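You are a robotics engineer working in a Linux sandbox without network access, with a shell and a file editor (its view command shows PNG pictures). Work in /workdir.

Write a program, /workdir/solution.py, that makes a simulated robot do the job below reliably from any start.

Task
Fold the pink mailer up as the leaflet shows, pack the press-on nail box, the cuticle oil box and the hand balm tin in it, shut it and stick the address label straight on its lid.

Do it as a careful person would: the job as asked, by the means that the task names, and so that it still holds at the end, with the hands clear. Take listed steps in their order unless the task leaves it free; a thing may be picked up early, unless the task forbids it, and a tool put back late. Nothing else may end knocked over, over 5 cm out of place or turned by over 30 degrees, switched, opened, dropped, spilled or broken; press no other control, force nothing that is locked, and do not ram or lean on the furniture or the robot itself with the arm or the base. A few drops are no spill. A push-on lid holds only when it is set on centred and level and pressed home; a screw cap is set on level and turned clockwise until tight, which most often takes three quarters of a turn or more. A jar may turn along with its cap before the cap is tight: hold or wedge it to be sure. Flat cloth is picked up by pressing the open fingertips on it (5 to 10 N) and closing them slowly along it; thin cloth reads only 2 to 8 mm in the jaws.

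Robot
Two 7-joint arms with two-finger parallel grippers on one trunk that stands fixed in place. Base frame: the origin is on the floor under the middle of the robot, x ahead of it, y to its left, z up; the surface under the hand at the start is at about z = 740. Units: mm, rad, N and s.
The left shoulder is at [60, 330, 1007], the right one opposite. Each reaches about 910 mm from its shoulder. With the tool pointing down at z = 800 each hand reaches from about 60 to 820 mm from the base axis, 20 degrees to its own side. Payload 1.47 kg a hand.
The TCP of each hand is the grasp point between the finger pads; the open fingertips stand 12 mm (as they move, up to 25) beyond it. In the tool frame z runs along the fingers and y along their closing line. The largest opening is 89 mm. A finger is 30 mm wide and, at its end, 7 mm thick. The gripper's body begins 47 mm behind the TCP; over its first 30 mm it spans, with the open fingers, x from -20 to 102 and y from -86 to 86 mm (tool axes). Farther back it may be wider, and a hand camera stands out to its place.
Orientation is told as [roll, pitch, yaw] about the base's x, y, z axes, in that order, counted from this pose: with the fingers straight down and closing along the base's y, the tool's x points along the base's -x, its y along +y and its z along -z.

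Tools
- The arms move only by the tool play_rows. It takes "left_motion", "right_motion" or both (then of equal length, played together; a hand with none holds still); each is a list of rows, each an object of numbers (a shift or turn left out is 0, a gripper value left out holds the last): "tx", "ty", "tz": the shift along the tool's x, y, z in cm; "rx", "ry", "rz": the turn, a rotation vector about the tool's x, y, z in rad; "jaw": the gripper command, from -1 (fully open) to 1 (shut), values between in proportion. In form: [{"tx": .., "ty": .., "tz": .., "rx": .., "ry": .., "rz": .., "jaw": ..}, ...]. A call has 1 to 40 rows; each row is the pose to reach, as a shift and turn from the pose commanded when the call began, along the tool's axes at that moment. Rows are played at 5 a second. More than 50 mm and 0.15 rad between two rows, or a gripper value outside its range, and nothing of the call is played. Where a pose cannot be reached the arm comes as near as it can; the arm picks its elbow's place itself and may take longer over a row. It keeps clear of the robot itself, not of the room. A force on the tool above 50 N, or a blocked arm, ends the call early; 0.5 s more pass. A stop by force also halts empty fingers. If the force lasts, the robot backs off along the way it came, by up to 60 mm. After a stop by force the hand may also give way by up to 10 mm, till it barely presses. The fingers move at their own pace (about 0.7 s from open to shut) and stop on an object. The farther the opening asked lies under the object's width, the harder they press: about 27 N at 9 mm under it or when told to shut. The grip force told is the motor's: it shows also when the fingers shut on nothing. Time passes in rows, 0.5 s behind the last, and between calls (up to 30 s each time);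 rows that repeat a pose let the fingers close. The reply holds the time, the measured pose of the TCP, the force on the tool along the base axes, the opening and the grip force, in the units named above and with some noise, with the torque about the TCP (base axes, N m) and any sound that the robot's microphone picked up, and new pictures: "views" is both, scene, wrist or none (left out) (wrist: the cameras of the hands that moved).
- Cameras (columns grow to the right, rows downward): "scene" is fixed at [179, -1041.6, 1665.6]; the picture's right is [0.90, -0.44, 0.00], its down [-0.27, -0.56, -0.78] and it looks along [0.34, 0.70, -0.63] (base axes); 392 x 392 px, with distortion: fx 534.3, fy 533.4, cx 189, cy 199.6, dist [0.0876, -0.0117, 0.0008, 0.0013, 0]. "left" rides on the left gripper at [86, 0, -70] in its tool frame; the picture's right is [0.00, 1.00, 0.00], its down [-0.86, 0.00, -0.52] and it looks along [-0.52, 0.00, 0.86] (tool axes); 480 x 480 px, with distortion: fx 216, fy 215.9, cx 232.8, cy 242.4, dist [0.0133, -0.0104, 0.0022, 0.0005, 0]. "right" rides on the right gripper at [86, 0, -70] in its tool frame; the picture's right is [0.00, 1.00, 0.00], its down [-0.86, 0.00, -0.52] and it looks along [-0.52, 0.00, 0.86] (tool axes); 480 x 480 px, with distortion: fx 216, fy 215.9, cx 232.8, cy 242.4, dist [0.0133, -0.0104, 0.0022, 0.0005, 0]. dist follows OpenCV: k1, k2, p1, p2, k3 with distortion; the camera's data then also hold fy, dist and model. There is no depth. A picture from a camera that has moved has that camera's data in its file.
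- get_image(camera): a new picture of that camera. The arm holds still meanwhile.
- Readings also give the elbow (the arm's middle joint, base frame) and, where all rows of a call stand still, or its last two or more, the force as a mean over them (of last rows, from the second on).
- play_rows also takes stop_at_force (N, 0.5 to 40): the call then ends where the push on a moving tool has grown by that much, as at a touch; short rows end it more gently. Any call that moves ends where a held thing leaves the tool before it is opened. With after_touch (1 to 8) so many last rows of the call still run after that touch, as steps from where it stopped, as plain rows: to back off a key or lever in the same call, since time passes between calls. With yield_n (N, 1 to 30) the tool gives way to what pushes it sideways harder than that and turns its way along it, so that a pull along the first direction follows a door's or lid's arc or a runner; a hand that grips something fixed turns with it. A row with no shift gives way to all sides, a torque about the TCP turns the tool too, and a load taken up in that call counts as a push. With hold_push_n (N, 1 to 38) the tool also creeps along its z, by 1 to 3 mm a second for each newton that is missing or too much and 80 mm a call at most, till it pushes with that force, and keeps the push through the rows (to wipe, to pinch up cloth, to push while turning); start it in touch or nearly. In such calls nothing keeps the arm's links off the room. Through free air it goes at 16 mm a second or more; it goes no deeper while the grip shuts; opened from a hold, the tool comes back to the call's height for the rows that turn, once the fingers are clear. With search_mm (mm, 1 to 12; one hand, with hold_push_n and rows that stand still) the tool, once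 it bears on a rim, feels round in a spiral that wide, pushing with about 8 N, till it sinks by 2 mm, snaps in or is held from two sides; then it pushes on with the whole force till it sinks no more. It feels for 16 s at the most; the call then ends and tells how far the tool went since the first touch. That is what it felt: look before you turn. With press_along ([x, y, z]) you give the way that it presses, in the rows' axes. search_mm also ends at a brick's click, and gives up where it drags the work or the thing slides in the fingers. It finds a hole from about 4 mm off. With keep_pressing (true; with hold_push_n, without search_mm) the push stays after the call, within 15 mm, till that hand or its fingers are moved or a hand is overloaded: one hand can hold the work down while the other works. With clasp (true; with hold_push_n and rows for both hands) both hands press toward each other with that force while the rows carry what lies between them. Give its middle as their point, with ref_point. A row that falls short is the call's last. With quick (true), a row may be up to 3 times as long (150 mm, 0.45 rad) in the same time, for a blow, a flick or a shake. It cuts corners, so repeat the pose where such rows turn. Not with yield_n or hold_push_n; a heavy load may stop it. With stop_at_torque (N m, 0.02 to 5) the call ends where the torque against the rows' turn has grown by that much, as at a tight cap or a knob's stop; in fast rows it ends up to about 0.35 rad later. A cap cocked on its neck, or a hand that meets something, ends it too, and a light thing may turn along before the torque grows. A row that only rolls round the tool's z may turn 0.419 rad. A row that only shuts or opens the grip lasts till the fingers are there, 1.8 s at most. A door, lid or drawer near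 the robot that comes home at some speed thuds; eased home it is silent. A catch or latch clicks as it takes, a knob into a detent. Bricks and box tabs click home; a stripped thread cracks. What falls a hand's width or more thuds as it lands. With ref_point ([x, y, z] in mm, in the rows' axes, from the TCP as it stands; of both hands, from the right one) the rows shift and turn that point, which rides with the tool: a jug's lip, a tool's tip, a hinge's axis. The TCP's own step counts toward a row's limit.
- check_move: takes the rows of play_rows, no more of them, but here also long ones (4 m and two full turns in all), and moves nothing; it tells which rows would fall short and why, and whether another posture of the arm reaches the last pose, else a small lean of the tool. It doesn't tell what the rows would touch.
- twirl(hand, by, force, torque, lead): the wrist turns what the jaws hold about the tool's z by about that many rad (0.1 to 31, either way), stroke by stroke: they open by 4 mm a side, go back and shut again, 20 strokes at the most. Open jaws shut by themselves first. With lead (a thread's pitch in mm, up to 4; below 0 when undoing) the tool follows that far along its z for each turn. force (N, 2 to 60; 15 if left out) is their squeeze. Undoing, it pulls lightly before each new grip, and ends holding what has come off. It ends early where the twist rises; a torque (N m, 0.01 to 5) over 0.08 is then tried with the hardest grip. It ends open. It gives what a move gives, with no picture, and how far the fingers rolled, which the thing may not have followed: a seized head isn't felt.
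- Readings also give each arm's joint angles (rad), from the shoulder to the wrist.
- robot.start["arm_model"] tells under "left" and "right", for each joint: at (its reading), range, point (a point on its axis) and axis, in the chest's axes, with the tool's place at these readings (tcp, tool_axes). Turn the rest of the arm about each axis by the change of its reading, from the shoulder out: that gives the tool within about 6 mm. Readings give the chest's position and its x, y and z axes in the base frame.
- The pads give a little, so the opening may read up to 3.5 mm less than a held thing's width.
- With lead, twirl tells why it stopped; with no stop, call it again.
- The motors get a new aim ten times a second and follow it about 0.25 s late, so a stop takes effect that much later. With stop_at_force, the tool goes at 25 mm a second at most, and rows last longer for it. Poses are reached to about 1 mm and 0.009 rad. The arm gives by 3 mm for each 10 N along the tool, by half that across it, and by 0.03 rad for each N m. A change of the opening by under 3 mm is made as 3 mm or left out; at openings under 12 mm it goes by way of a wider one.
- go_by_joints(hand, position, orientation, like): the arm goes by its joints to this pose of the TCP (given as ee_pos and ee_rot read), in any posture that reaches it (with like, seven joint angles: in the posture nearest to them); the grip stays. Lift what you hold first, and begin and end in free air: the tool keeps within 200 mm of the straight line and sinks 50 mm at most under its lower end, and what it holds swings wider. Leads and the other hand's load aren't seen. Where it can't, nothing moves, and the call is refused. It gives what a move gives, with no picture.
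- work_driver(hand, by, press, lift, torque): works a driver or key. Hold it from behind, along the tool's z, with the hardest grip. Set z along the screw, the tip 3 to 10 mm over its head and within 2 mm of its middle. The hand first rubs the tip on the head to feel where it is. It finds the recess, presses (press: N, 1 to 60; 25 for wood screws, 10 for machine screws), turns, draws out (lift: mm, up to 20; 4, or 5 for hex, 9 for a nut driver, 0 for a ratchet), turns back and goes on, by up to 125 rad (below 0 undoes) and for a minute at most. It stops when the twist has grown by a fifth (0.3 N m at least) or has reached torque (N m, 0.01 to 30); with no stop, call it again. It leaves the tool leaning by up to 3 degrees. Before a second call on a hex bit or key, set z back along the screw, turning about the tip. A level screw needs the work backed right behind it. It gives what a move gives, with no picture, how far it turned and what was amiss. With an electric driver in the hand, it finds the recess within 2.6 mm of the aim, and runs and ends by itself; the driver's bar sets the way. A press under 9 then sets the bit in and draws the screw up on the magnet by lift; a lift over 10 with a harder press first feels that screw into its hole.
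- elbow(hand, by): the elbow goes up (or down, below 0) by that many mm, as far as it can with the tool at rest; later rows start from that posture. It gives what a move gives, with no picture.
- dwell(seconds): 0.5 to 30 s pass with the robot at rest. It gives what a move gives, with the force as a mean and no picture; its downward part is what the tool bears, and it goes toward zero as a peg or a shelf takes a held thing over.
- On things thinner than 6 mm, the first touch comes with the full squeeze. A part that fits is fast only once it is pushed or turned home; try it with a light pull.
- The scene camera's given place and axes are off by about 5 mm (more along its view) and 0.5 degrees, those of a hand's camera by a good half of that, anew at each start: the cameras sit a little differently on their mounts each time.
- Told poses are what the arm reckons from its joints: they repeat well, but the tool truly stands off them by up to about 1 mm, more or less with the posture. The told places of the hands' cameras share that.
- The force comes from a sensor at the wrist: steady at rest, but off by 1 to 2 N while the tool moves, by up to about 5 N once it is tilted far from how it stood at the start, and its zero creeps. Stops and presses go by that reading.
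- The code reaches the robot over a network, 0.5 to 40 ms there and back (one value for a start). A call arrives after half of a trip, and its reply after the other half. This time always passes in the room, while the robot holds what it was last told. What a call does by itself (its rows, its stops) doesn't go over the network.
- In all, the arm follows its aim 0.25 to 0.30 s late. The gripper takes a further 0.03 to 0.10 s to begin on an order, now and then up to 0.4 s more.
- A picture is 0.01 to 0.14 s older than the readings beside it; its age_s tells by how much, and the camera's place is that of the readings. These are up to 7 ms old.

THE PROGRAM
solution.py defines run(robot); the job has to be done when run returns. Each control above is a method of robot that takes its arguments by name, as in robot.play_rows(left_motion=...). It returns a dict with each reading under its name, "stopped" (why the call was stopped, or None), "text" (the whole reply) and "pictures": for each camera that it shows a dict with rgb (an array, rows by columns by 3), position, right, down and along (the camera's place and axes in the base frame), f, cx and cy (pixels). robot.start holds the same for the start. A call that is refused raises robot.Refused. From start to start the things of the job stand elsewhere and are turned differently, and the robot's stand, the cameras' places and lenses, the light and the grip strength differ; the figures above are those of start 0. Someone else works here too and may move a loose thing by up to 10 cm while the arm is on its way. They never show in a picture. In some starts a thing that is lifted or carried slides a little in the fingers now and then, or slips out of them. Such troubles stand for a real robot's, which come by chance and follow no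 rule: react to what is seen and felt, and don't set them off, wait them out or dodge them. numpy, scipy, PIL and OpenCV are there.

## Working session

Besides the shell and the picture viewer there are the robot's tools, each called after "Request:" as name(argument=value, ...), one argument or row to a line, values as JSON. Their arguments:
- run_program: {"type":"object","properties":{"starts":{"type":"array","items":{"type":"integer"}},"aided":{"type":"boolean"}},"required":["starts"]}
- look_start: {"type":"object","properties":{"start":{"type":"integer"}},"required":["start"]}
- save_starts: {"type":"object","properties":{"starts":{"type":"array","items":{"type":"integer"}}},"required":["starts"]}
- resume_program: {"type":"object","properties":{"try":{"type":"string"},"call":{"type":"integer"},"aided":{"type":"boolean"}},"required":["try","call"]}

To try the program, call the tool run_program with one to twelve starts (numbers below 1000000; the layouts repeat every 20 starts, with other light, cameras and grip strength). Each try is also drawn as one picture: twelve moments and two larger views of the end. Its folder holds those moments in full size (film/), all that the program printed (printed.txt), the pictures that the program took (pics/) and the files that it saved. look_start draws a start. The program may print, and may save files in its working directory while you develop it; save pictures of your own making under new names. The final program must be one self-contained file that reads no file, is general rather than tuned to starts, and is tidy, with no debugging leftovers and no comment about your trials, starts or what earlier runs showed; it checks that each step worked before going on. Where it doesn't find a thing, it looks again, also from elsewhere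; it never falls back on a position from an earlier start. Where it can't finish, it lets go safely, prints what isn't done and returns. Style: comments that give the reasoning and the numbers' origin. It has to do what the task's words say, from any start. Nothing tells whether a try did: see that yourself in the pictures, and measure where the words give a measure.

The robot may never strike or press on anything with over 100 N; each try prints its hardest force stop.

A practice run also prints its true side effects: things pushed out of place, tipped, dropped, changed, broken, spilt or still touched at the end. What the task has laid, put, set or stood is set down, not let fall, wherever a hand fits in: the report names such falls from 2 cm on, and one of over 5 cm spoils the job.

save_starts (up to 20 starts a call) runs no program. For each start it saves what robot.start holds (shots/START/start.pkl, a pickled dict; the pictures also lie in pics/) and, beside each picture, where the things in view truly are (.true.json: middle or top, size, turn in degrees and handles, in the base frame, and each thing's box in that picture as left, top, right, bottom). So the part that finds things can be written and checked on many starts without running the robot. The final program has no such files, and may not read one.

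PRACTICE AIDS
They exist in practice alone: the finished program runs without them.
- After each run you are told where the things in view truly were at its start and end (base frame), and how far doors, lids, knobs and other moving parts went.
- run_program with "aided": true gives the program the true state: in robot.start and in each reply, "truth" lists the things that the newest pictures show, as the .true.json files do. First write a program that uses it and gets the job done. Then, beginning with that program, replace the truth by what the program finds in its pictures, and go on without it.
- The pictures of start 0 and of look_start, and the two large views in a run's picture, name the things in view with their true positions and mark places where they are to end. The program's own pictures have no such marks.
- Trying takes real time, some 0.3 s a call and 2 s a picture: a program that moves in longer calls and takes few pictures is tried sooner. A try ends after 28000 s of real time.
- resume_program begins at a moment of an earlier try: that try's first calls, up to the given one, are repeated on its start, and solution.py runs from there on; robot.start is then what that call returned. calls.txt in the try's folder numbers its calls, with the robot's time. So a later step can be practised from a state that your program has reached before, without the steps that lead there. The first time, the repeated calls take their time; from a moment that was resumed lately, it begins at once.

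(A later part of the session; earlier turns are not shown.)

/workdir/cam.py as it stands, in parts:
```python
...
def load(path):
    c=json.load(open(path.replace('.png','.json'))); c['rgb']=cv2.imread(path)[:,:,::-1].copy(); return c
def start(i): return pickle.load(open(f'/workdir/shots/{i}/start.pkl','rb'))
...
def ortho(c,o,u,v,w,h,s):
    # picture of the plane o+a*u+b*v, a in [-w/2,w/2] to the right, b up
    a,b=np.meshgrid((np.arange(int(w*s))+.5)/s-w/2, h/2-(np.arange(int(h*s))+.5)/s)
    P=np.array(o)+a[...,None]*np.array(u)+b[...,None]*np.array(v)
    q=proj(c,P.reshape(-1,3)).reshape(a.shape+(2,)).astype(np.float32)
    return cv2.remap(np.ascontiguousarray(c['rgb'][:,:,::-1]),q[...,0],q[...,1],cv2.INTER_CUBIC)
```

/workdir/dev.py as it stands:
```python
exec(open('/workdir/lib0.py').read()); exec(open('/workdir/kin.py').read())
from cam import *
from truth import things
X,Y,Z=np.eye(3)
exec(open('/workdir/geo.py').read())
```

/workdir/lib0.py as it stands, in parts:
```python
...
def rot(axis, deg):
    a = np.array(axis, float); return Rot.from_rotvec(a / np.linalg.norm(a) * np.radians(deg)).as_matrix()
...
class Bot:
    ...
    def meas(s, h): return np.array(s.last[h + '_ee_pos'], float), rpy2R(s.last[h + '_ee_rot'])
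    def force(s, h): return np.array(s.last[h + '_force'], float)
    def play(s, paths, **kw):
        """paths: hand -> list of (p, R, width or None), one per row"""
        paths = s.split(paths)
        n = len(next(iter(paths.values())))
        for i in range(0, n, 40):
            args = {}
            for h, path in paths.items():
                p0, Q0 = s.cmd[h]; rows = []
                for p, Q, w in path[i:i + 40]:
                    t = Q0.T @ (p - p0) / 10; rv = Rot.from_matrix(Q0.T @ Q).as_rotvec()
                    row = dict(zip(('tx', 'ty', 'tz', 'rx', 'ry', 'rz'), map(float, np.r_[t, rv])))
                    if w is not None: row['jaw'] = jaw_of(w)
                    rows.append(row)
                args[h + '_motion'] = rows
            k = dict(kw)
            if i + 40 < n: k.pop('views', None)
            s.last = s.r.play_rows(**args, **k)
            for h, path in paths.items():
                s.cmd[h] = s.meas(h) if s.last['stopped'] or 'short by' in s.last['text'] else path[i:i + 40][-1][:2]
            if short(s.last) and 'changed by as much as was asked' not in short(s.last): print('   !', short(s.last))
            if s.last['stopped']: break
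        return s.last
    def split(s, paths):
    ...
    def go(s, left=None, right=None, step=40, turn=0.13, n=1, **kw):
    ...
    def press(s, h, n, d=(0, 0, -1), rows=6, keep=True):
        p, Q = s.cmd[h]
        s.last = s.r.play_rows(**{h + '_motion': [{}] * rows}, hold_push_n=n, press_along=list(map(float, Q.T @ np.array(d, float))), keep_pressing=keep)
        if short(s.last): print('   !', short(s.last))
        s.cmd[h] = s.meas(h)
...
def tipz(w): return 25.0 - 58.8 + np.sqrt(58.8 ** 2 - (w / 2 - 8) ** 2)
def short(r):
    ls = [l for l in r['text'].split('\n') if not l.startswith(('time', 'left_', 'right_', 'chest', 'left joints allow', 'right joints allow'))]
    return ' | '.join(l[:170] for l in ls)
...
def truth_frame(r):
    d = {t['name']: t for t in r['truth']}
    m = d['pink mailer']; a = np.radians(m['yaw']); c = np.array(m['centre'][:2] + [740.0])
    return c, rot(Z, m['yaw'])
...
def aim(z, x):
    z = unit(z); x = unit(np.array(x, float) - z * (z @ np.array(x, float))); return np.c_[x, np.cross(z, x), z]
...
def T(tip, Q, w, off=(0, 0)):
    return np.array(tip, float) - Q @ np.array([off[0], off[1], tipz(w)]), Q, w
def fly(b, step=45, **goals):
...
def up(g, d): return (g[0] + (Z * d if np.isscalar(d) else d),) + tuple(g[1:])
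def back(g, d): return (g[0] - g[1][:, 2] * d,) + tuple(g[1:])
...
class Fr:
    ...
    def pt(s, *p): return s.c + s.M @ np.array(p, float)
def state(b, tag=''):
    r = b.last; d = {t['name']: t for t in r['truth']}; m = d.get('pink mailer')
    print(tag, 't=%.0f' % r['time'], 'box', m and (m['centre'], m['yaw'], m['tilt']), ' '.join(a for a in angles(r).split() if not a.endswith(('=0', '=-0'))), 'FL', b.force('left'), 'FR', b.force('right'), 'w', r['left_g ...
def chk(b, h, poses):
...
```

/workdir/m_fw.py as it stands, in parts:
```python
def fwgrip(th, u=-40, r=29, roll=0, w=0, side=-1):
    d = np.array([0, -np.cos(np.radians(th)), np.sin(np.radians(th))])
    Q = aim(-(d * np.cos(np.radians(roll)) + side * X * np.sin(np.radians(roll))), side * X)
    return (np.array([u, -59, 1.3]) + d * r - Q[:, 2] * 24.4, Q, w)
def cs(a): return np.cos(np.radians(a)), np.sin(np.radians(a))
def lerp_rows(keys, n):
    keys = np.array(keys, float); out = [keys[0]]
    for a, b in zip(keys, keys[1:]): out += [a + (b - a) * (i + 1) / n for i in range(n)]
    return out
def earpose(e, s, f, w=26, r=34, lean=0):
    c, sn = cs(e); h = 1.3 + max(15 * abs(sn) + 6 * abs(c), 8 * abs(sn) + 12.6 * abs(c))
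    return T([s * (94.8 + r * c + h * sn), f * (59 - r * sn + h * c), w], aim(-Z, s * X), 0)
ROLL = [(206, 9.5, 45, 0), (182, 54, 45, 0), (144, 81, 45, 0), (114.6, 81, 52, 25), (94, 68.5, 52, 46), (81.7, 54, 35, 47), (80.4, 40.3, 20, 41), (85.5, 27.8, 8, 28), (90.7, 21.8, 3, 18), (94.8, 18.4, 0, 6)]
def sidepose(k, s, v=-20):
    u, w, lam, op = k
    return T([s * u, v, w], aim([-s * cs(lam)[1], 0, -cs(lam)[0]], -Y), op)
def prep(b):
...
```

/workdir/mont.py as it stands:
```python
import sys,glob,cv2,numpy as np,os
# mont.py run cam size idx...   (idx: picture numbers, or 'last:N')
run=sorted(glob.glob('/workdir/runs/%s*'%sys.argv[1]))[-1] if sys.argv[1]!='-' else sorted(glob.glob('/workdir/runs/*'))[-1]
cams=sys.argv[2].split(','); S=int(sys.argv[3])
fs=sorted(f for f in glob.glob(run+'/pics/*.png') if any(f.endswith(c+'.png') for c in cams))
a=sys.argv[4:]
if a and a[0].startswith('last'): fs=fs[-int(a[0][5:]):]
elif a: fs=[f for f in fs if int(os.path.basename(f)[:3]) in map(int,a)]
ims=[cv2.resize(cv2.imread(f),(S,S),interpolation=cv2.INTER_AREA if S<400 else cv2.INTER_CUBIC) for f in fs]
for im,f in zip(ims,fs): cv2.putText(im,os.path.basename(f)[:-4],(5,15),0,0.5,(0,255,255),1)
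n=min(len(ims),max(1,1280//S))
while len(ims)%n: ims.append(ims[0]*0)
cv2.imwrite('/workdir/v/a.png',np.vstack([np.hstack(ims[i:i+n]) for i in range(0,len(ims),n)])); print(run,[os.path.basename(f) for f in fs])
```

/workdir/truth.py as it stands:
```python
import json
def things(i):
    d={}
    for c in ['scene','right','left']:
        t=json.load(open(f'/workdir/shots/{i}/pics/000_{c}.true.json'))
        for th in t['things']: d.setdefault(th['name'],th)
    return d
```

View /workdir/v/a.png

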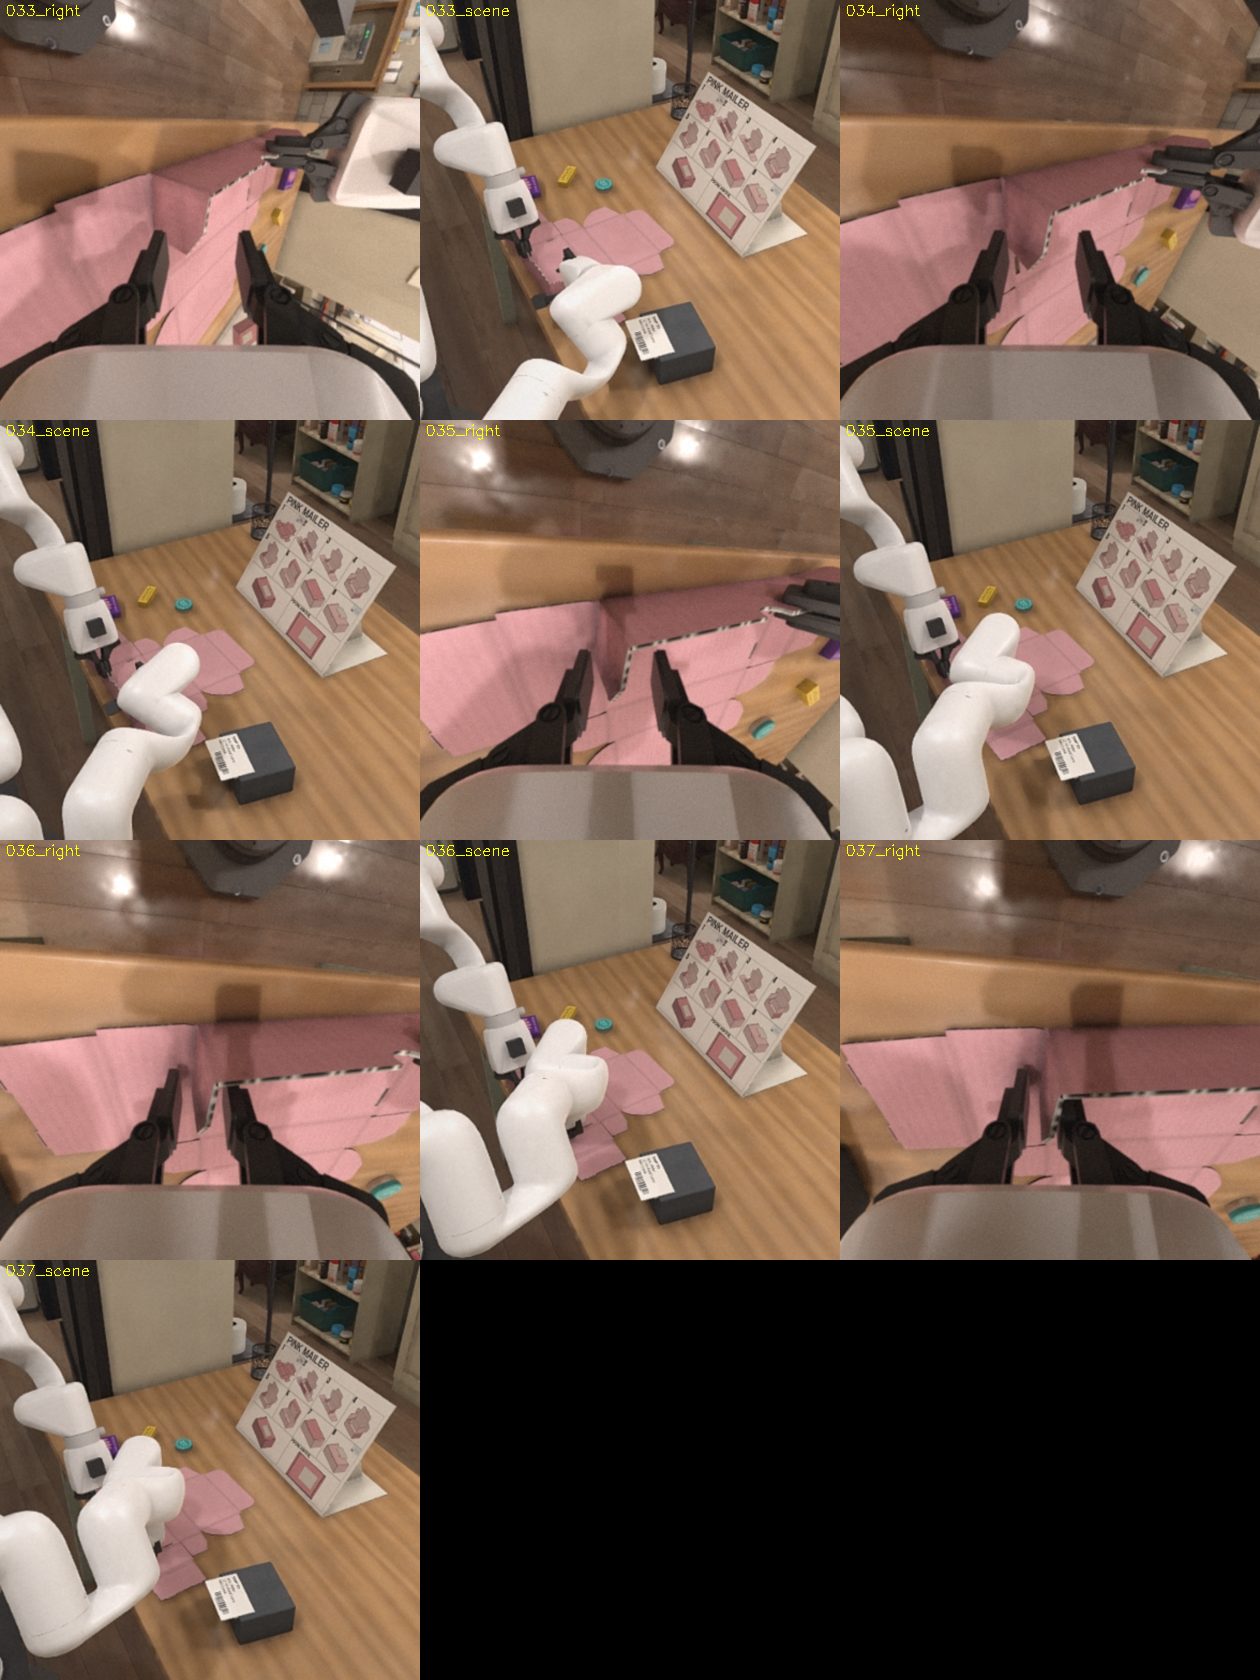

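```bash
cd /workdir; python3 mont.py - scene,right 450 28
```

```text
/workdir/runs/019_start0 ['028_right.png', '028_scene.png']
```

View /workdir/v/a.png

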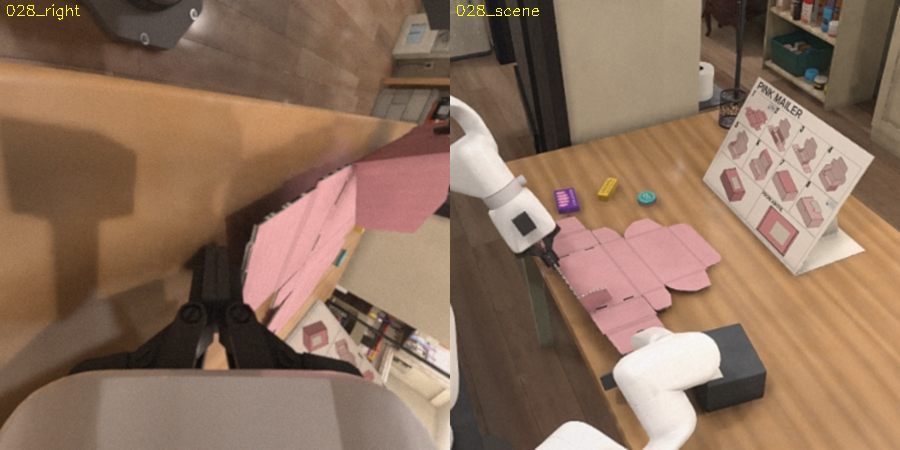

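```bash
cd /workdir; python3 - <<'E'
exec(open('dev.py').read())
ims=[]
for i in range(20):
    s=start(i); acc=np.zeros((280,300,3)); cnt=np.zeros((280,300,1))
    for cam in ('left','right'):
        c=s['pictures'][cam]; c=dict(c); 
        if 'dist' not in c: print(c.keys())
        o=ortho(c,(480,0,740),(0,-1,0),(1,0,0),1200,560,0.25) if 0 else ortho(c,(500,-30,740),(0,-1,0),(1,0,0),1200,600,0.26)
        if cam=='left': L=o
        else: Rr=o
    im=L.copy(); im[:,im.shape[1]//2:]=Rr[:,im.shape[1]//2:]; cv2.putText(im,str(i),(3,14),0,0.5,(0,255,255),1); ims.append(im)
cv2.imwrite('v/a.png',np.vstack([np.hstack(ims[i:i+4]) for i in range(0,20,4)]))
E
```

```text
(no output)
```

View /workdir/v/a.png

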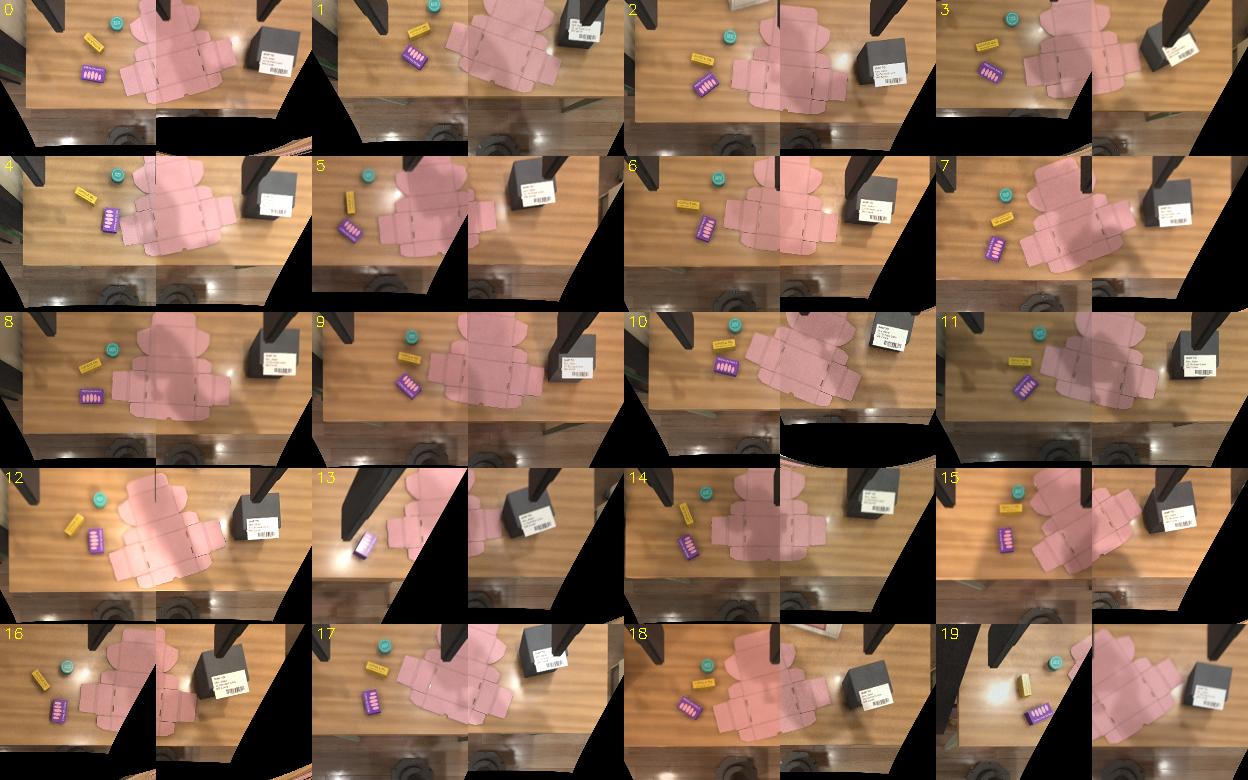

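```bash
cd /workdir
cat >> m_fw.py <<'E'
def fwfork(th, lean, w, side, u=40, roll=25, depth=28):
    """edge of FW (at angle th) lies on the lower pad, depth behind the tip; tool at angle lean"""
    Q = fwgrip(lean, roll=roll, side=side)[1]; c, s = cs(th); cl, sl = cs(lean)
    edge = np.array([side * u, -59 - 58.6 * c, 1.3 + 58.6 * s]); d = np.array([0, -cl, sl]); n = np.array([0, sl, cl])
    tip = edge - d * depth + n * max(0, w / 2 - 1.3)
    return tip - Q[:, 2] * tipz(w), Q, w
def moved(g, F, D):
    """pose g (base frame) carried by the rigid motion D=(R, pivot, shift) given in frame F"""
    R, piv, sh = D; Rw = F.M @ R @ F.M.T; c = F.pt(*piv)
    return c + Rw @ (g[0] - c) + F.M @ np.array(sh, float), Rw @ g[1], 0
E
cat > m_exp.py <<'E'
def run(robot):
    b = Bot(robot); F = prep(b); s = -1; work, hold = 'left', 'right'
    Qh = aim(rot(Y, 25 * s) @ -Z, s * X)
    G = lambda th, lean=None, w=0: F(fwfork(th, th if lean is None else lean, w, -s))
    fly(b, **{work: up(F(T([60 * s, -10, 3], Qh, 0)), 40), hold: up(G(90, 90, 34), 80)})
    b.go(**{work: F(T([60 * s, -10, 9], Qh, 0)), hold: up(back(G(0, 40, 34), 50), -4)}); b.press(work, 20)
    b.go(**{hold: up(G(0, 40, 34), -4)}); state(b, 'before')
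    b.play({hold: [G(t, 40, 34) for t in range(0, 41, 5)]}); state(b, 'carried')
    b.play({hold: [G(40, 40, w) for w in (26, 18, 10, 0, 0, 0)]}); state(b, 'gripped')
    b.play({hold: [G(t) for t in range(45, 91, 5)]}); state(b, 'up')
    b.go(**{work: up(b.cmd[work], 100)})
    b.play({hold: [G(t) for t in list(range(95, 150, 5)) + [148] * 3]}); state(b, 'over')
    b.play({hold: [G(t) for t in list(range(145, 89, -5))]}, views='scene'); state(b, 'at 90')
    b.play({hold: [G(90, 90, 0)[:2] + (14,)] * 5 + [G(90)] * 5}); state(b, 'regrip')
    F = Fr(*truth_frame(b.last)); g0 = b.cmd[hold]
    H = lambda a, w: moved(g0, F, (rot(-X, a - 90), (0, -59, 1.3), (0, 0, w)))
    fly(b, **{work: up(F(earpose(-10, s, -1)), 70)}); b.go(**{work: F(earpose(-20, s, -1))})
    b.play({work: [F(earpose(e, s, -1)) for e in list(range(0, 161, 10)) + list(range(160, 59, -20))]}); b.go(**{work: up(b.cmd[work], 70)}); state(b, 'ear rest')
    fly(b, **{work: F(sidepose((206, 60, 35, 0), s, -95)), hold: H(68, 52)}); state(b, 'lifted')
    b.go(**{work: F(sidepose((202, 8, 35, 0), s, -95))}); b.go(**{work: F(sidepose((202, 8, 35, 0), s, -25))}, views='wrist'); state(b, 'under')
    b.go(**{hold: H(90, -1.5)}, n=5); state(b, 'lowered')
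    for k0, k1 in zip([(202, 8, 35, 0)] + ROLL[1:], ROLL[1:]):
        b.play({work: [F(sidepose(k, s)) for k in lerp_rows([k0, k1], 4)[1:]]}, views='wrist'); state(b, str(k1))
    b.play({work: [F(sidepose((94.8, 18.4, 0, w), s)) for w in (0, 0, 0, 0)]}); state(b, 'pinched')
    b.play({work: [F(sidepose((94.8, 18.4, 0, w), s)) for w in (30, 30, 30, 30)]})
    b.go(**{work: up(b.cmd[work], 80)}, views='both'); state(b, 'off')
    b.play({hold: [b.cmd[hold] + (50,)] * 6}, views='both'); state(b, 'fw free')
E
sed -i "s/' '.join(a for a in angles(r).split() if not a.endswith(('=0', '=-0')))/' '.join(a for a in angles(r).split() if abs(int(a.split('=')[1])) > 1)/" lib0.py
cat lib0.py m_fw.py m_exp.py > solution.py
```

```text
(no output)
```

Request:
run_program(
  starts=[0],
  aided=true,
)

```text
start 0: the program ran to its end; ended at 85 s after 38 calls; force stops 2, the hardest at 58 N; side effects: none; picture: runs/020_start0/film.png
truly, at the start (base frame, mm): pink mailer middle [543.0, -113.0, 741.0], turned -74.0 degrees; press-on nail box middle [511.0, 213.0, 748.0], turned -100.0 degrees; pink mailer inside top [546.0, -112.0, 743.0], turned -74.0 degrees; cuticle oil box middle [623.0, 210.0, 750.0], turned 48.0 degrees; hand balm tin middle [696.0, 126.0, 749.0], turned -86.0 degrees; address label middle [532.0, -436.0, 815.0], turned -99.0 degrees; pink mailer right outer wall middle [579.0, -236.0, 741.0], turned to -0.0 degrees (shut 90.0, open 0.0); pink mailer right front ear middle [493.0, -254.0, 741.0], turned to -0.0 degrees (shut 90.0, open 0.0); pink mailer right wall top middle [588.0, -267.0, 741.0], turned to 0.0 degrees (shut 90.0, open 0.0); pink mailer right inner wall middle [597.0, -298.0, 741.0], turned to 0.0 degrees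 (shut 90.0, open 0.0); pink mailer right back ear middle [660.0, -205.0, 741.0], turned to 0.0 degrees (shut 90.0, open 0.0); pink mailer front wall middle [458.0, -138.0, 741.0], turned to 0.0 degrees (shut 90.0, open 0.0); label feeder middle [583.0, -443.0, 777.0], turned -99.0 degrees; pink mailer back wall middle [628.0, -88.0, 741.0], turned to -0.0 degrees (shut 90.0, open 0.0); pink mailer left inner wall middle [488.0, 72.0, 741.0], turned to 0.0 degrees (shut 90.0, open 0.0); pink mailer left wall top middle [497.0, 41.0, 741.0], turned to 0.0 degrees (shut 90.0, open 0.0)
truly, at the end (base frame, mm): pink mailer middle [470.0, -123.0, 742.0], turned -84.0 degrees; press-on nail box middle [511.0, 213.0, 748.0], turned -100.0 degrees; pink mailer inside top [474.0, -123.0, 743.0], turned -84.0 degrees; cuticle oil box middle [623.0, 210.0, 750.0], turned 48.0 degrees; hand balm tin middle [696.0, 126.0, 749.0], turned -86.0 degrees; address label middle [532.0, -436.0, 815.0], turned -99.0 degrees; pink mailer front wall middle [404.0, -131.0, 770.0], turned to 75.2 degrees (shut 90.0, open 0.0); pink mailer left front ear middle [418.0, -29.0, 775.0], turned to 79.1 degrees (shut 90.0, open 0.0); pink mailer right front ear middle [417.0, -251.0, 769.0], turned to -1.8 degrees (shut 90.0, open 0.0); pink mailer right outer wall middle [484.0, -251.0, 742.0], turned to 0.2 degrees (shut 90.0, open 0.0); pink mailer left outer wall middle [456.0, 4.0, 742.0], turned to 0.0 degrees (shut 90.0, open 0.0); pink mailer left wall top middle [453.0, 36.0, 742.0], turned to -0.1 degrees (shut 90.0, open 0.0); pink mailer right wall top middle [488.0, -283.0, 742.0], turned to 0.0 degrees (shut 90.0, open 0.0); pink mailer left inner wall middle [449.0, 69.0, 742.0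], turned to 0.1 degrees (shut 90.0, open 0.0); pink mailer back wall middle [558.0, -114.0, 742.0], turned to -0.0 degrees (shut 90.0, open 0.0); pink mailer left back ear middle [544.0, 6.0, 742.0], turned to 1.2 degrees (shut 90.0, open 0.0)
truly, parts that move: pink mailer right outer wall turns from 90 (shut) to 0 (open) degrees: -0 at the start, -0 to 0.2 on the way, 0.2 at the end; pink mailer right front ear turns from 90 (shut) to 0 (open) degrees: -0 at the start, -11.8 to 0.2 on the way, -1.8 at the end; pink mailer right wall top turns from 90 (shut) to 0 (open) degrees: 0 at the start, 0 to 0 on the way, 0 at the end; pink mailer right inner wall turns from 90 (shut) to 0 (open) degrees: 0 at the start, 0 to 0 on the way, 0 at the end; pink mailer right back ear turns from 90 (shut) to 0 (open) degrees: 0 at the start, 0 to 0 on the way, 0 at the end; pink mailer front wall turns from 90 (shut) to 0 (open) degrees: 0 at the start, 0 to 143.5 on the way, 75.2 at the end; pink mailer back wall turns from 90 (shut) to 0 (open) degrees: -0 at the start, -0 to 0.4 on the way, -0 at the end; pink mailer left inner wall turns from 90 (shut) to 0 (open) degrees: 0 at the start, 0 to 0.1 on the way, 0.1 at the end
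 FW=60 LFE=79 RFE=-2 FL [-1.9 -0.5 -1.2] FR [ 0.5 -0.3 -0.5] w 0.0 2.9
   ! stops so far: 1, the hardest at 58 N
lowered t=66 box ([469.0, -123.0, 742.0], -84.0, 0) FW=90 LFE=79 RFE=-2 FL [-2.7 -1.1 -1.5] FR [-4.2  0.6 20.8] w 0.0 3.2
   ! stops so far: 2, the hardest at 58 N | stopped in row 3 (left hand): the force on the tool passed its limit at 53 N (the readings are from after the stop); the commanded pose is now the measured one
(182, 54, 45, 0) t=67 box ([471.0, -125.0, 742.0], -84.0, 0) FW=90 LFE=79 RFE=-2 FL [ 1.  -2.4  3.6] FR [ 0.6 -1.3 -0.1] w 0.0 2.9
   ! stops so far: 2, the hardest at 58 N
(144, 81, 45, 0) t=69 box ([470.0, -124.0, 742.0], -84.0, 0) FW=89 LFE=79 RFE=-2 FL [ 0.4 -0.8 -0.2] FR [ 0.4 -0.5 -0.5] w 0.0 2.9
   ! stops so far: 2, the hardest at 58 N
(114.6, 81, 52, 25) t=70 box ([470.0, -124.0, 742.0], -84.0, 0) FW=89 LFE=79 RFE=-2 FL [ 0.1 -0.5 -0.5] FR [ 0.5 -0.5 -0.2] w 25.3 2.9
   ! stops so far: 2, the hardest at 58 N
(94, 68.5, 52, 46) t=71 box ([470.0, -124.0, 742.0], -84.0, 0) FW=89 LFE=79 RFE=-2 FL [ 0.2 -0.8 -0.2] FR [ 0.2 -0.3 -0.1] w 46.4 2.9
   ! stops so far: 2, the hardest at 58 N
(81.7, 54, 35, 47) t=73 box ([470.0, -124.0, 742.0], -84.0, 0) FW=89 LFE=80 RFE=-2 FL [ 0.7  0.2 -0.3] FR [-0.1 -0.6  0.1] w 46.4 2.9
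   ! stops so far: 2, the hardest at 58 N
(80.4, 40.3, 20, 41) t=74 box ([470.0, -123.0, 742.0], -84.0, 0) FW=89 LFE=84 RFE=-2 FL [1.1 0.2 0.4] FR [-0.8 -1.1 -0.5] w 39.2 3.2
   ! stops so far: 2, the hardest at 58 N
(85.5, 27.8, 8, 28) t=76 box ([469.0, -123.0, 742.0], -83.0, 0) FW=90 LFE=83 RFE=-2 FL [ 1.8 -0.5  0.2] FR [-1.2 -0.6  0.2] w 28.0 3.2
   ! stops so far: 2, the hardest at 58 N
(90.7, 21.8, 3, 18) t=77 box ([469.0, -123.0, 742.0], -83.0, 0) FW=90 LFE=84 RFE=-2 FL [1.6 0.1 0. ] FR [-1.3 -0.7  0.1] w 17.6 3.2
   ! stops so far: 2, the hardest at 58 N
(94.8, 18.4, 0, 6) t=78 box ([469.0, -123.0, 742.0], -83.0, 0) FW=90 LFE=92 RFE=-2 FL [ 1.8 -1.5  0.8] FR [-1.3  0.8  0.5] w 3.2 3.2
   ! stops so far: 2, the hardest at 58 N
pinched t=80 box ([469.0, -123.0, 742.0], -83.0, 0) FW=90 LFE=92 RFE=-2 FL [ 1.7 -1.5  1. ] FR [-1.3  1.   0.8] w 2.9 3.2
   ! stops so far: 2, the hardest at 58 N
   ! stops so far: 2, the hardest at 58 N
off t=83 box ([470.0, -123.0, 742.0], -84.0, 0) FW=89 LFE=79 RFE=-2 FL [1.1 0.3 0.4] FR [ 0.2 -0.2  0.1] w 30.1 3.2
   ! stops so far: 2, the hardest at 58 N
fw free t=85 box ([470.0, -123.0, 742.0], -84.0, 0) FW=75 LFE=79 RFE=-2 FL [0.2 0.3 0.3] FR [ 0.3 -0.5  0.2] w 30.1 49.9
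```

```bash
cd /workdir; cat > pr.sh <<'E'
#!/bin/bash
d=$(ls -d /workdir/runs/${1:-}* | tail -1); cut -c1-${3:-260} $d/printed.txt | sed -n "${2:-1,200}p"
E
chmod +x pr.sh; ./pr.sh "" 1,16; sed -i "s/'left joints allow', 'right joints allow'))/'left joints allow', 'right joints allow', 'stops so far'))/" lib0.py; python3 mont.py - left 400 29 30
```

```text
   ! stopped in row 1 (right hand): the held thing left the tool; the commanded pose is now the measured one
before t=28 box ([468.0, -119.0, 741.0], -84.0, 0)  FL [-4.9  4.6 18.8] FR [-2.  -2.2  4.5] w 0.0 34.4
carried t=30 box ([474.0, -120.0, 742.0], -82.0, 0) FW=31 FL [-1.3  1.1 19.3] FR [-2.2 -3.5 -3.6] w 0.0 34.7
gripped t=32 box ([474.0, -120.0, 741.0], -82.0, 0) FW=37 FL [-0.7  1.1 18.8] FR [-0.6 -1.6  4.5] w 0.0 3.5
up t=34 box ([474.0, -120.0, 741.0], -82.0, 0) FW=87 FL [-0.3  0.7 19.4] FR [ 3.9  1.7 10.8] w 0.0 3.5
over t=39 box ([466.0, -124.0, 741.0], -84.0, 0) FW=144 LFE=-12 RFE=-12 FL [ 0.2 -0.3 -0.2] FR [ 1.  -3.  14.7] w 0.0 4.5
at 90 t=42 box ([469.0, -123.0, 742.0], -84.0, 0) FW=90 LFE=-2 RFE=-2 FL [ 0.5 -0.4  0. ] FR [-2.1 -2.5 13.2] w 0.0 3.2
regrip t=45 box ([470.0, -123.0, 742.0], -84.0, 0) FW=90 LFE=-2 RFE=-2 FL [ 0.  -0.2 -0.2] FR [0.4 0.1 1. ] w 0.0 2.9
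ear rest t=54 box ([470.0, -123.0, 742.0], -84.0, 0) FW=90 LFE=79 RFE=-2 FL [ 0.3 -0.2  0.1] FR [-0.7 -1.1  3.7] w 0.0 2.9
lifted t=62 box ([469.0, -124.0, 777.0], -84.0, 8) FW=60 LFE=79 RFE=-2 FL [ 0.4 -0.4 -0.4] FR [ 0.4 -0.3 -0.5] w 0.0 2.9
   ! stops so far: 1, the hardest at 58 N | stopped in row 2 (left hand): the force on the tool passed its limit at 58 N (the readings are from after the stop); the commanded pose is now the measured one
under t=64 box ([469.0, -124.0, 777.0], -84.0, 8) FW=60 LFE=79 RFE=-2 FL [-1.9 -0.5 -1.2] FR [ 0.5 -0.3 -0.5] w 0.0 2.9
   ! stops so far: 1, the hardest at 58 N
lowered t=66 box ([469.0, -123.0, 742.0], -84.0, 0) FW=90 LFE=79 RFE=-2 FL [-2.7 -1.1 -1.5] FR [-4.2  0.6 20.8] w 0.0 3.2
   ! stops so far: 2, the hardest at 58 N | stopped in row 3 (left hand): the force on the tool passed its limit at 53 N (the readings are from after the stop); the commanded pose is now the measured one
(182, 54, 45, 0) t=67 box ([471.0, -125.0, 742.0], -84.0, 0) FW=90 LFE=79 RFE=-2 FL [ 1.  -2.4  3.6] FR [ 0.6 -1.3 -0.1] w 0.0 2.9Traceback (most recent call last):
  File "/workdir/mont.py", line 12, in <module>
    while len(ims)%n: ims.append(ims[0]*0)
          ~~~~~~~~^~
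ZeroDivisionError: integer modulo by zero
```

View /workdir/runs/020_start0/film.png

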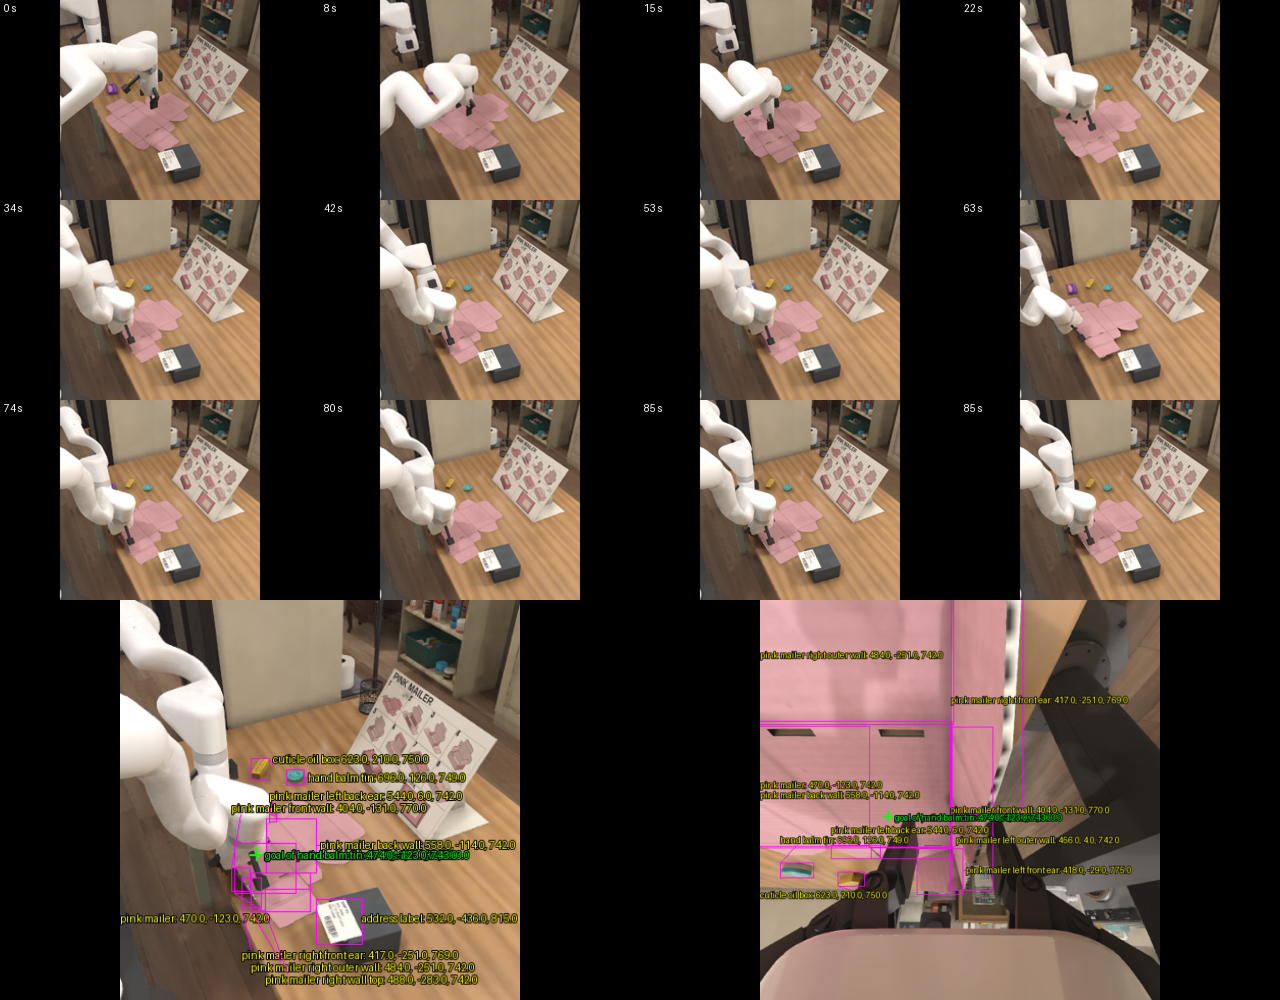

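```bash
cd /workdir; ls runs/020_start0/pics | grep left.png | tr '\n' ' '; ls runs/020_start0/film; python3 - <<'E'
import cv2,glob,numpy as np,json
a=cv2.imread(sorted(glob.glob('runs/020_start0/film/*'))[7]); fs=sorted(glob.glob('runs/020_start0/pics/*left.png'))[1:3]
cv2.imwrite('v/a.png',np.hstack([cv2.resize(x,(420,420)) for x in [a]+[cv2.imread(f) for f in fs]]))
for f in fs: print(json.load(open(f.replace('.png','.json')))['position'])
E
```

```text
000_left.png 032_left.png 034_left.png 035_left.png 037_left.png 038_left.png 039_left.png 040_left.png 042_left.png 043_left.png 044_left.png 048_left.png 00_0s.png
01_8s.png
02_15s.png
03_22s.png
04_34s.png
05_42s.png
06_53s.png
07_63s.png
08_74s.png
09_80s.png
10_85s.png
11_85s.png
[281.2, 117.7, 816.8]
[303.9, 120.2, 827.8]
```

View /workdir/v/a.png

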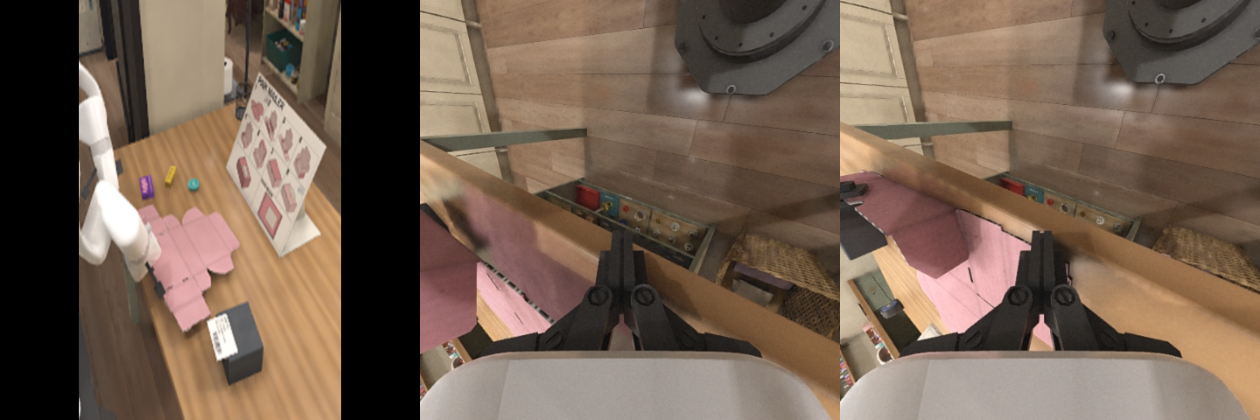

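```bash
cd /workdir; python3 - <<'E'
exec(open('dev.py').read())
for n in (32,34,35):
    c=json.load(open('runs/020_start0/pics/%03d_left.json'%n))
    Ct=np.array([[0,1,0],[-0.857,0,-0.515],[-0.515,0,0.857]]); Q=np.array([c['right'],c['down'],c['along']]).T@Ct
    p=np.array(c['position'])-Q@[86,0,-70]; print(p,p+Q[:,2]*24.4,Q[:,2]*100,Q[:,0]*100)
E
sed -n 22,28p runs/020_start0/calls.txt
```

```text
[365.7  82.2 754.5] [365.3  68.3 734.4] [ -1.8 -56.8 -82.3] [-99.7  -4.9   5.5]
[389.1  84.  766.8] [388.9  69.7 747. ] [ -0.8 -58.6 -81. ] [-99.7  -5.6   5. ]
[414.2  32.  826.5] [415.2  15.  808.9] [  3.9 -69.4 -71.8] [-99.6  -8.5   2.8]
22 62.5 s play_rows
23 63.5 s play_rows
24 64.5 s play_rows
25 66.1 s play_rows
26 67.1 s play_rows
27 68.7 s play_rows
28 70.0 s play_rows
```

```bash
cd /workdir; python3 - <<'E'
s=open('lib0.py').read()
s=s.replace("""            if short(s.last) and 'changed""","""            with open('log.txt', 'a') as f:
                f.write('t=%.1f %s rows=%d %s\\n' % (s.last['time'], list(paths), len(rows), [l for l in s.last['text'].split('\\n') if not l.startswith(('time', 'left_', 'right_', 'chest'))]))
                for h in ('left', 'right'):
                    p, Q = s.meas(h); pc, Qc = s.cmd[h]
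                    f.write('    %s p %s err %s rerr %s F %s q %s\\n' % (h, p, p - pc, np.degrees(Rot.from_matrix(Q @ Qc.T).as_rotvec()), s.force(h), np.degrees(s.last[h + '_joint angles']).round(0)))
            if short(s.last) and 'changed""")
open('lib0.py','w').write(s)
s=open('m_exp.py').read()
i=s.index("    b.go(**{hold: H(90, -1.5)}")
open('m_exp_full.py','w').write(s); open('m_exp.py','w').write(s[:i].replace(", views='scene'","").replace(", views='wrist'",""))
E
cat lib0.py m_fw.py m_exp.py > solution.py
```

```text
(no output)
```

Request:
run_program(
  starts=[0],
  aided=true,
)

```text
start 0: the program ran to its end; ended at 66 s after 24 calls; force stops 1, the hardest at 58 N; side effects: nail mailer front is still touched; picture: runs/021_start0/film.png
truly, at the start (base frame, mm): pink mailer middle [543.0, -113.0, 741.0], turned -74.0 degrees; press-on nail box middle [511.0, 213.0, 748.0], turned -100.0 degrees; pink mailer inside top [546.0, -112.0, 743.0], turned -74.0 degrees; cuticle oil box middle [623.0, 210.0, 750.0], turned 48.0 degrees; hand balm tin middle [696.0, 126.0, 749.0], turned -86.0 degrees; address label middle [532.0, -436.0, 815.0], turned -99.0 degrees; pink mailer right outer wall middle [579.0, -236.0, 741.0], turned to -0.0 degrees (shut 90.0, open 0.0); pink mailer right front ear middle [493.0, -254.0, 741.0], turned to -0.0 degrees (shut 90.0, open 0.0); pink mailer right wall top middle [588.0, -267.0, 741.0], turned to 0.0 degrees (shut 90.0, open 0.0); pink mailer right inner wall middle [597.0, -298.0, 741.0], turned to 0.0 degrees (shut 90.0, open 0.0); pink mailer right back ear middle [660.0, -205.0, 741.0], turned to 0.0 degrees (shut 90.0, open 0.0); pink mailer front wall middle [458.0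, -138.0, 741.0], turned to 0.0 degrees (shut 90.0, open 0.0); label feeder middle [583.0, -443.0, 777.0], turned -99.0 degrees; pink mailer back wall middle [628.0, -88.0, 741.0], turned to -0.0 degrees (shut 90.0, open 0.0); pink mailer left inner wall middle [488.0, 72.0, 741.0], turned to 0.0 degrees (shut 90.0, open 0.0); pink mailer left wall top middle [497.0, 41.0, 741.0], turned to 0.0 degrees (shut 90.0, open 0.0)
truly, at the end (base frame, mm): pink mailer middle [469.0, -124.0, 778.0], turned -84.0 degrees; press-on nail box middle [511.0, 213.0, 748.0], turned -100.0 degrees; pink mailer inside top [473.0, -124.0, 779.0], turned -84.0 degrees; cuticle oil box middle [623.0, 210.0, 750.0], turned 48.0 degrees; hand balm tin middle [696.0, 126.0, 749.0], turned -86.0 degrees; address label middle [532.0, -436.0, 815.0], turned -99.0 degrees; pink mailer front wall middle [400.0, -131.0, 813.0], turned to 60.5 degrees (shut 90.0, open 0.0); pink mailer right front ear middle [412.0, -251.0, 813.0], turned to -2.1 degrees (shut 90.0, open 0.0); pink mailer left inner wall middle [448.0, 68.0, 776.0], turned to -0.0 degrees (shut 90.0, open 0.0); pink mailer left wall top middle [452.0, 36.0, 776.0], turned to 0.0 degrees (shut 90.0, open 0.0); pink mailer left outer wall middle [455.0, 3.0, 776.0], turned to 0.3 degrees (shut 90.0, open 0.0); pink mailer right outer wall middle [482.0, -251.0, 779.0], turned to 0.0 degrees (shut 90.0, open 0.0); pink mailer left front ear middle [413.0, -29.0, 820.0], turned to 78.8 degrees (shut 90.0, open 0.0); pink mailer right wall top middle [486.0, -284.0, 779.0], turned to 0.0 degrees (shut 90.0, open 0.0); pink mailer right inner wall middle [489.0, -316.0, 780.0], turned to 0.0 degrees (shut 90.0, open 0.0); pink mailer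 back wall middle [556.0, -115.0, 766.0], turned to 0.4 degrees (shut 90.0, open 0.0)
truly, parts that move: pink mailer right outer wall turns from 90 (shut) to 0 (open) degrees: -0 at the start, -0 to 0.1 on the way, 0 at the end; pink mailer right front ear turns from 90 (shut) to 0 (open) degrees: -0 at the start, -12.2 to 0.1 on the way, -2.1 at the end; pink mailer right wall top turns from 90 (shut) to 0 (open) degrees: 0 at the start, 0 to 0 on the way, 0 at the end; pink mailer right inner wall turns from 90 (shut) to 0 (open) degrees: 0 at the start, 0 to 0 on the way, 0 at the end; pink mailer right back ear turns from 90 (shut) to 0 (open) degrees: 0 at the start, 0 to 0 on the way, 0 at the end; pink mailer front wall turns from 90 (shut) to 0 (open) degrees: 0 at the start, 0 to 143.7 on the way, 60.5 at the end; pink mailer back wall turns from 90 (shut) to 0 (open) degrees: -0 at the start, -0 to 0.4 on the way, 0.4 at the end; pink mailer left inner wall turns from 90 (shut) to 0 (open) degrees: 0 at the start, 0 to 0 on the way, -0 at the end
   ! stopped in row 1 (right hand): the held thing left the tool; the commanded pose is now the measured one
before t=28 box ([468.0, -119.0, 741.0], -84.0, 0)  FL [-4.9  4.4 18.4] FR [-2.2 -2.8  5.4] w 0.0 34.4
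carried t=30 box ([473.0, -120.0, 742.0], -82.0, 0) FW=31 FL [-1.2  1.4 19.1] FR [-2.7 -3.2 -3.1] w 0.0 34.7
gripped t=32 box ([474.0, -120.0, 741.0], -82.0, 0) FW=37 FL [-0.6  1.3 19.2] FR [-0.3 -3.1  4.6] w 0.0 3.5
up t=34 box ([473.0, -120.0, 741.0], -82.0, 0) FW=87 FL [-0.6  0.8 19.5] FR [ 1.9  2.  12. ] w 0.0 3.5
over t=40 box ([466.0, -124.0, 741.0], -84.0, 0) FW=144 LFE=-12 RFE=-12 FL [ 0.4 -0.5 -0.3] FR [-0.1 -2.4 14.8] w 0.0 4.0
at 90 t=42 box ([470.0, -123.0, 742.0], -84.0, 0) FW=90 LFE=-2 RFE=-2 FL [ 0.1 -0.3 -0.2] FR [-2.3 -0.8 12.2] w 0.0 3.2
regrip t=46 box ([471.0, -123.0, 742.0], -84.0, 0) FW=89 LFE=-2 RFE=-2 FL [ 0.3 -0.3 -0.2] FR [ 0.1 -0.2  0.4] w 0.0 2.9
ear rest t=55 box ([471.0, -123.0, 742.0], -84.0, 0) FW=89 LFE=79 RFE=-2 FL [0.4 0.  0.2] FR [ 0.2 -0.2  0.3] w 0.0 2.9
lifted t=64 box ([468.0, -125.0, 777.0], -84.0, 8) FW=60 LFE=79 RFE=-2 FL [ 0.4 -0.6 -0.2] FR [ 0.3 -0.3 -0.5] w 0.0 2.9
   ! stopped in row 2 (left hand): the force on the tool passed its limit at 58 N (the readings are from after the stop); the commanded pose is now the measured one
under t=66 box ([469.0, -124.0, 778.0], -84.0, 8) FW=60 LFE=79 RFE=-2 FL [-1.4 -0.1 -1.2] FR [ 0.4  0.  -0.3] w 0.0 2.9
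```

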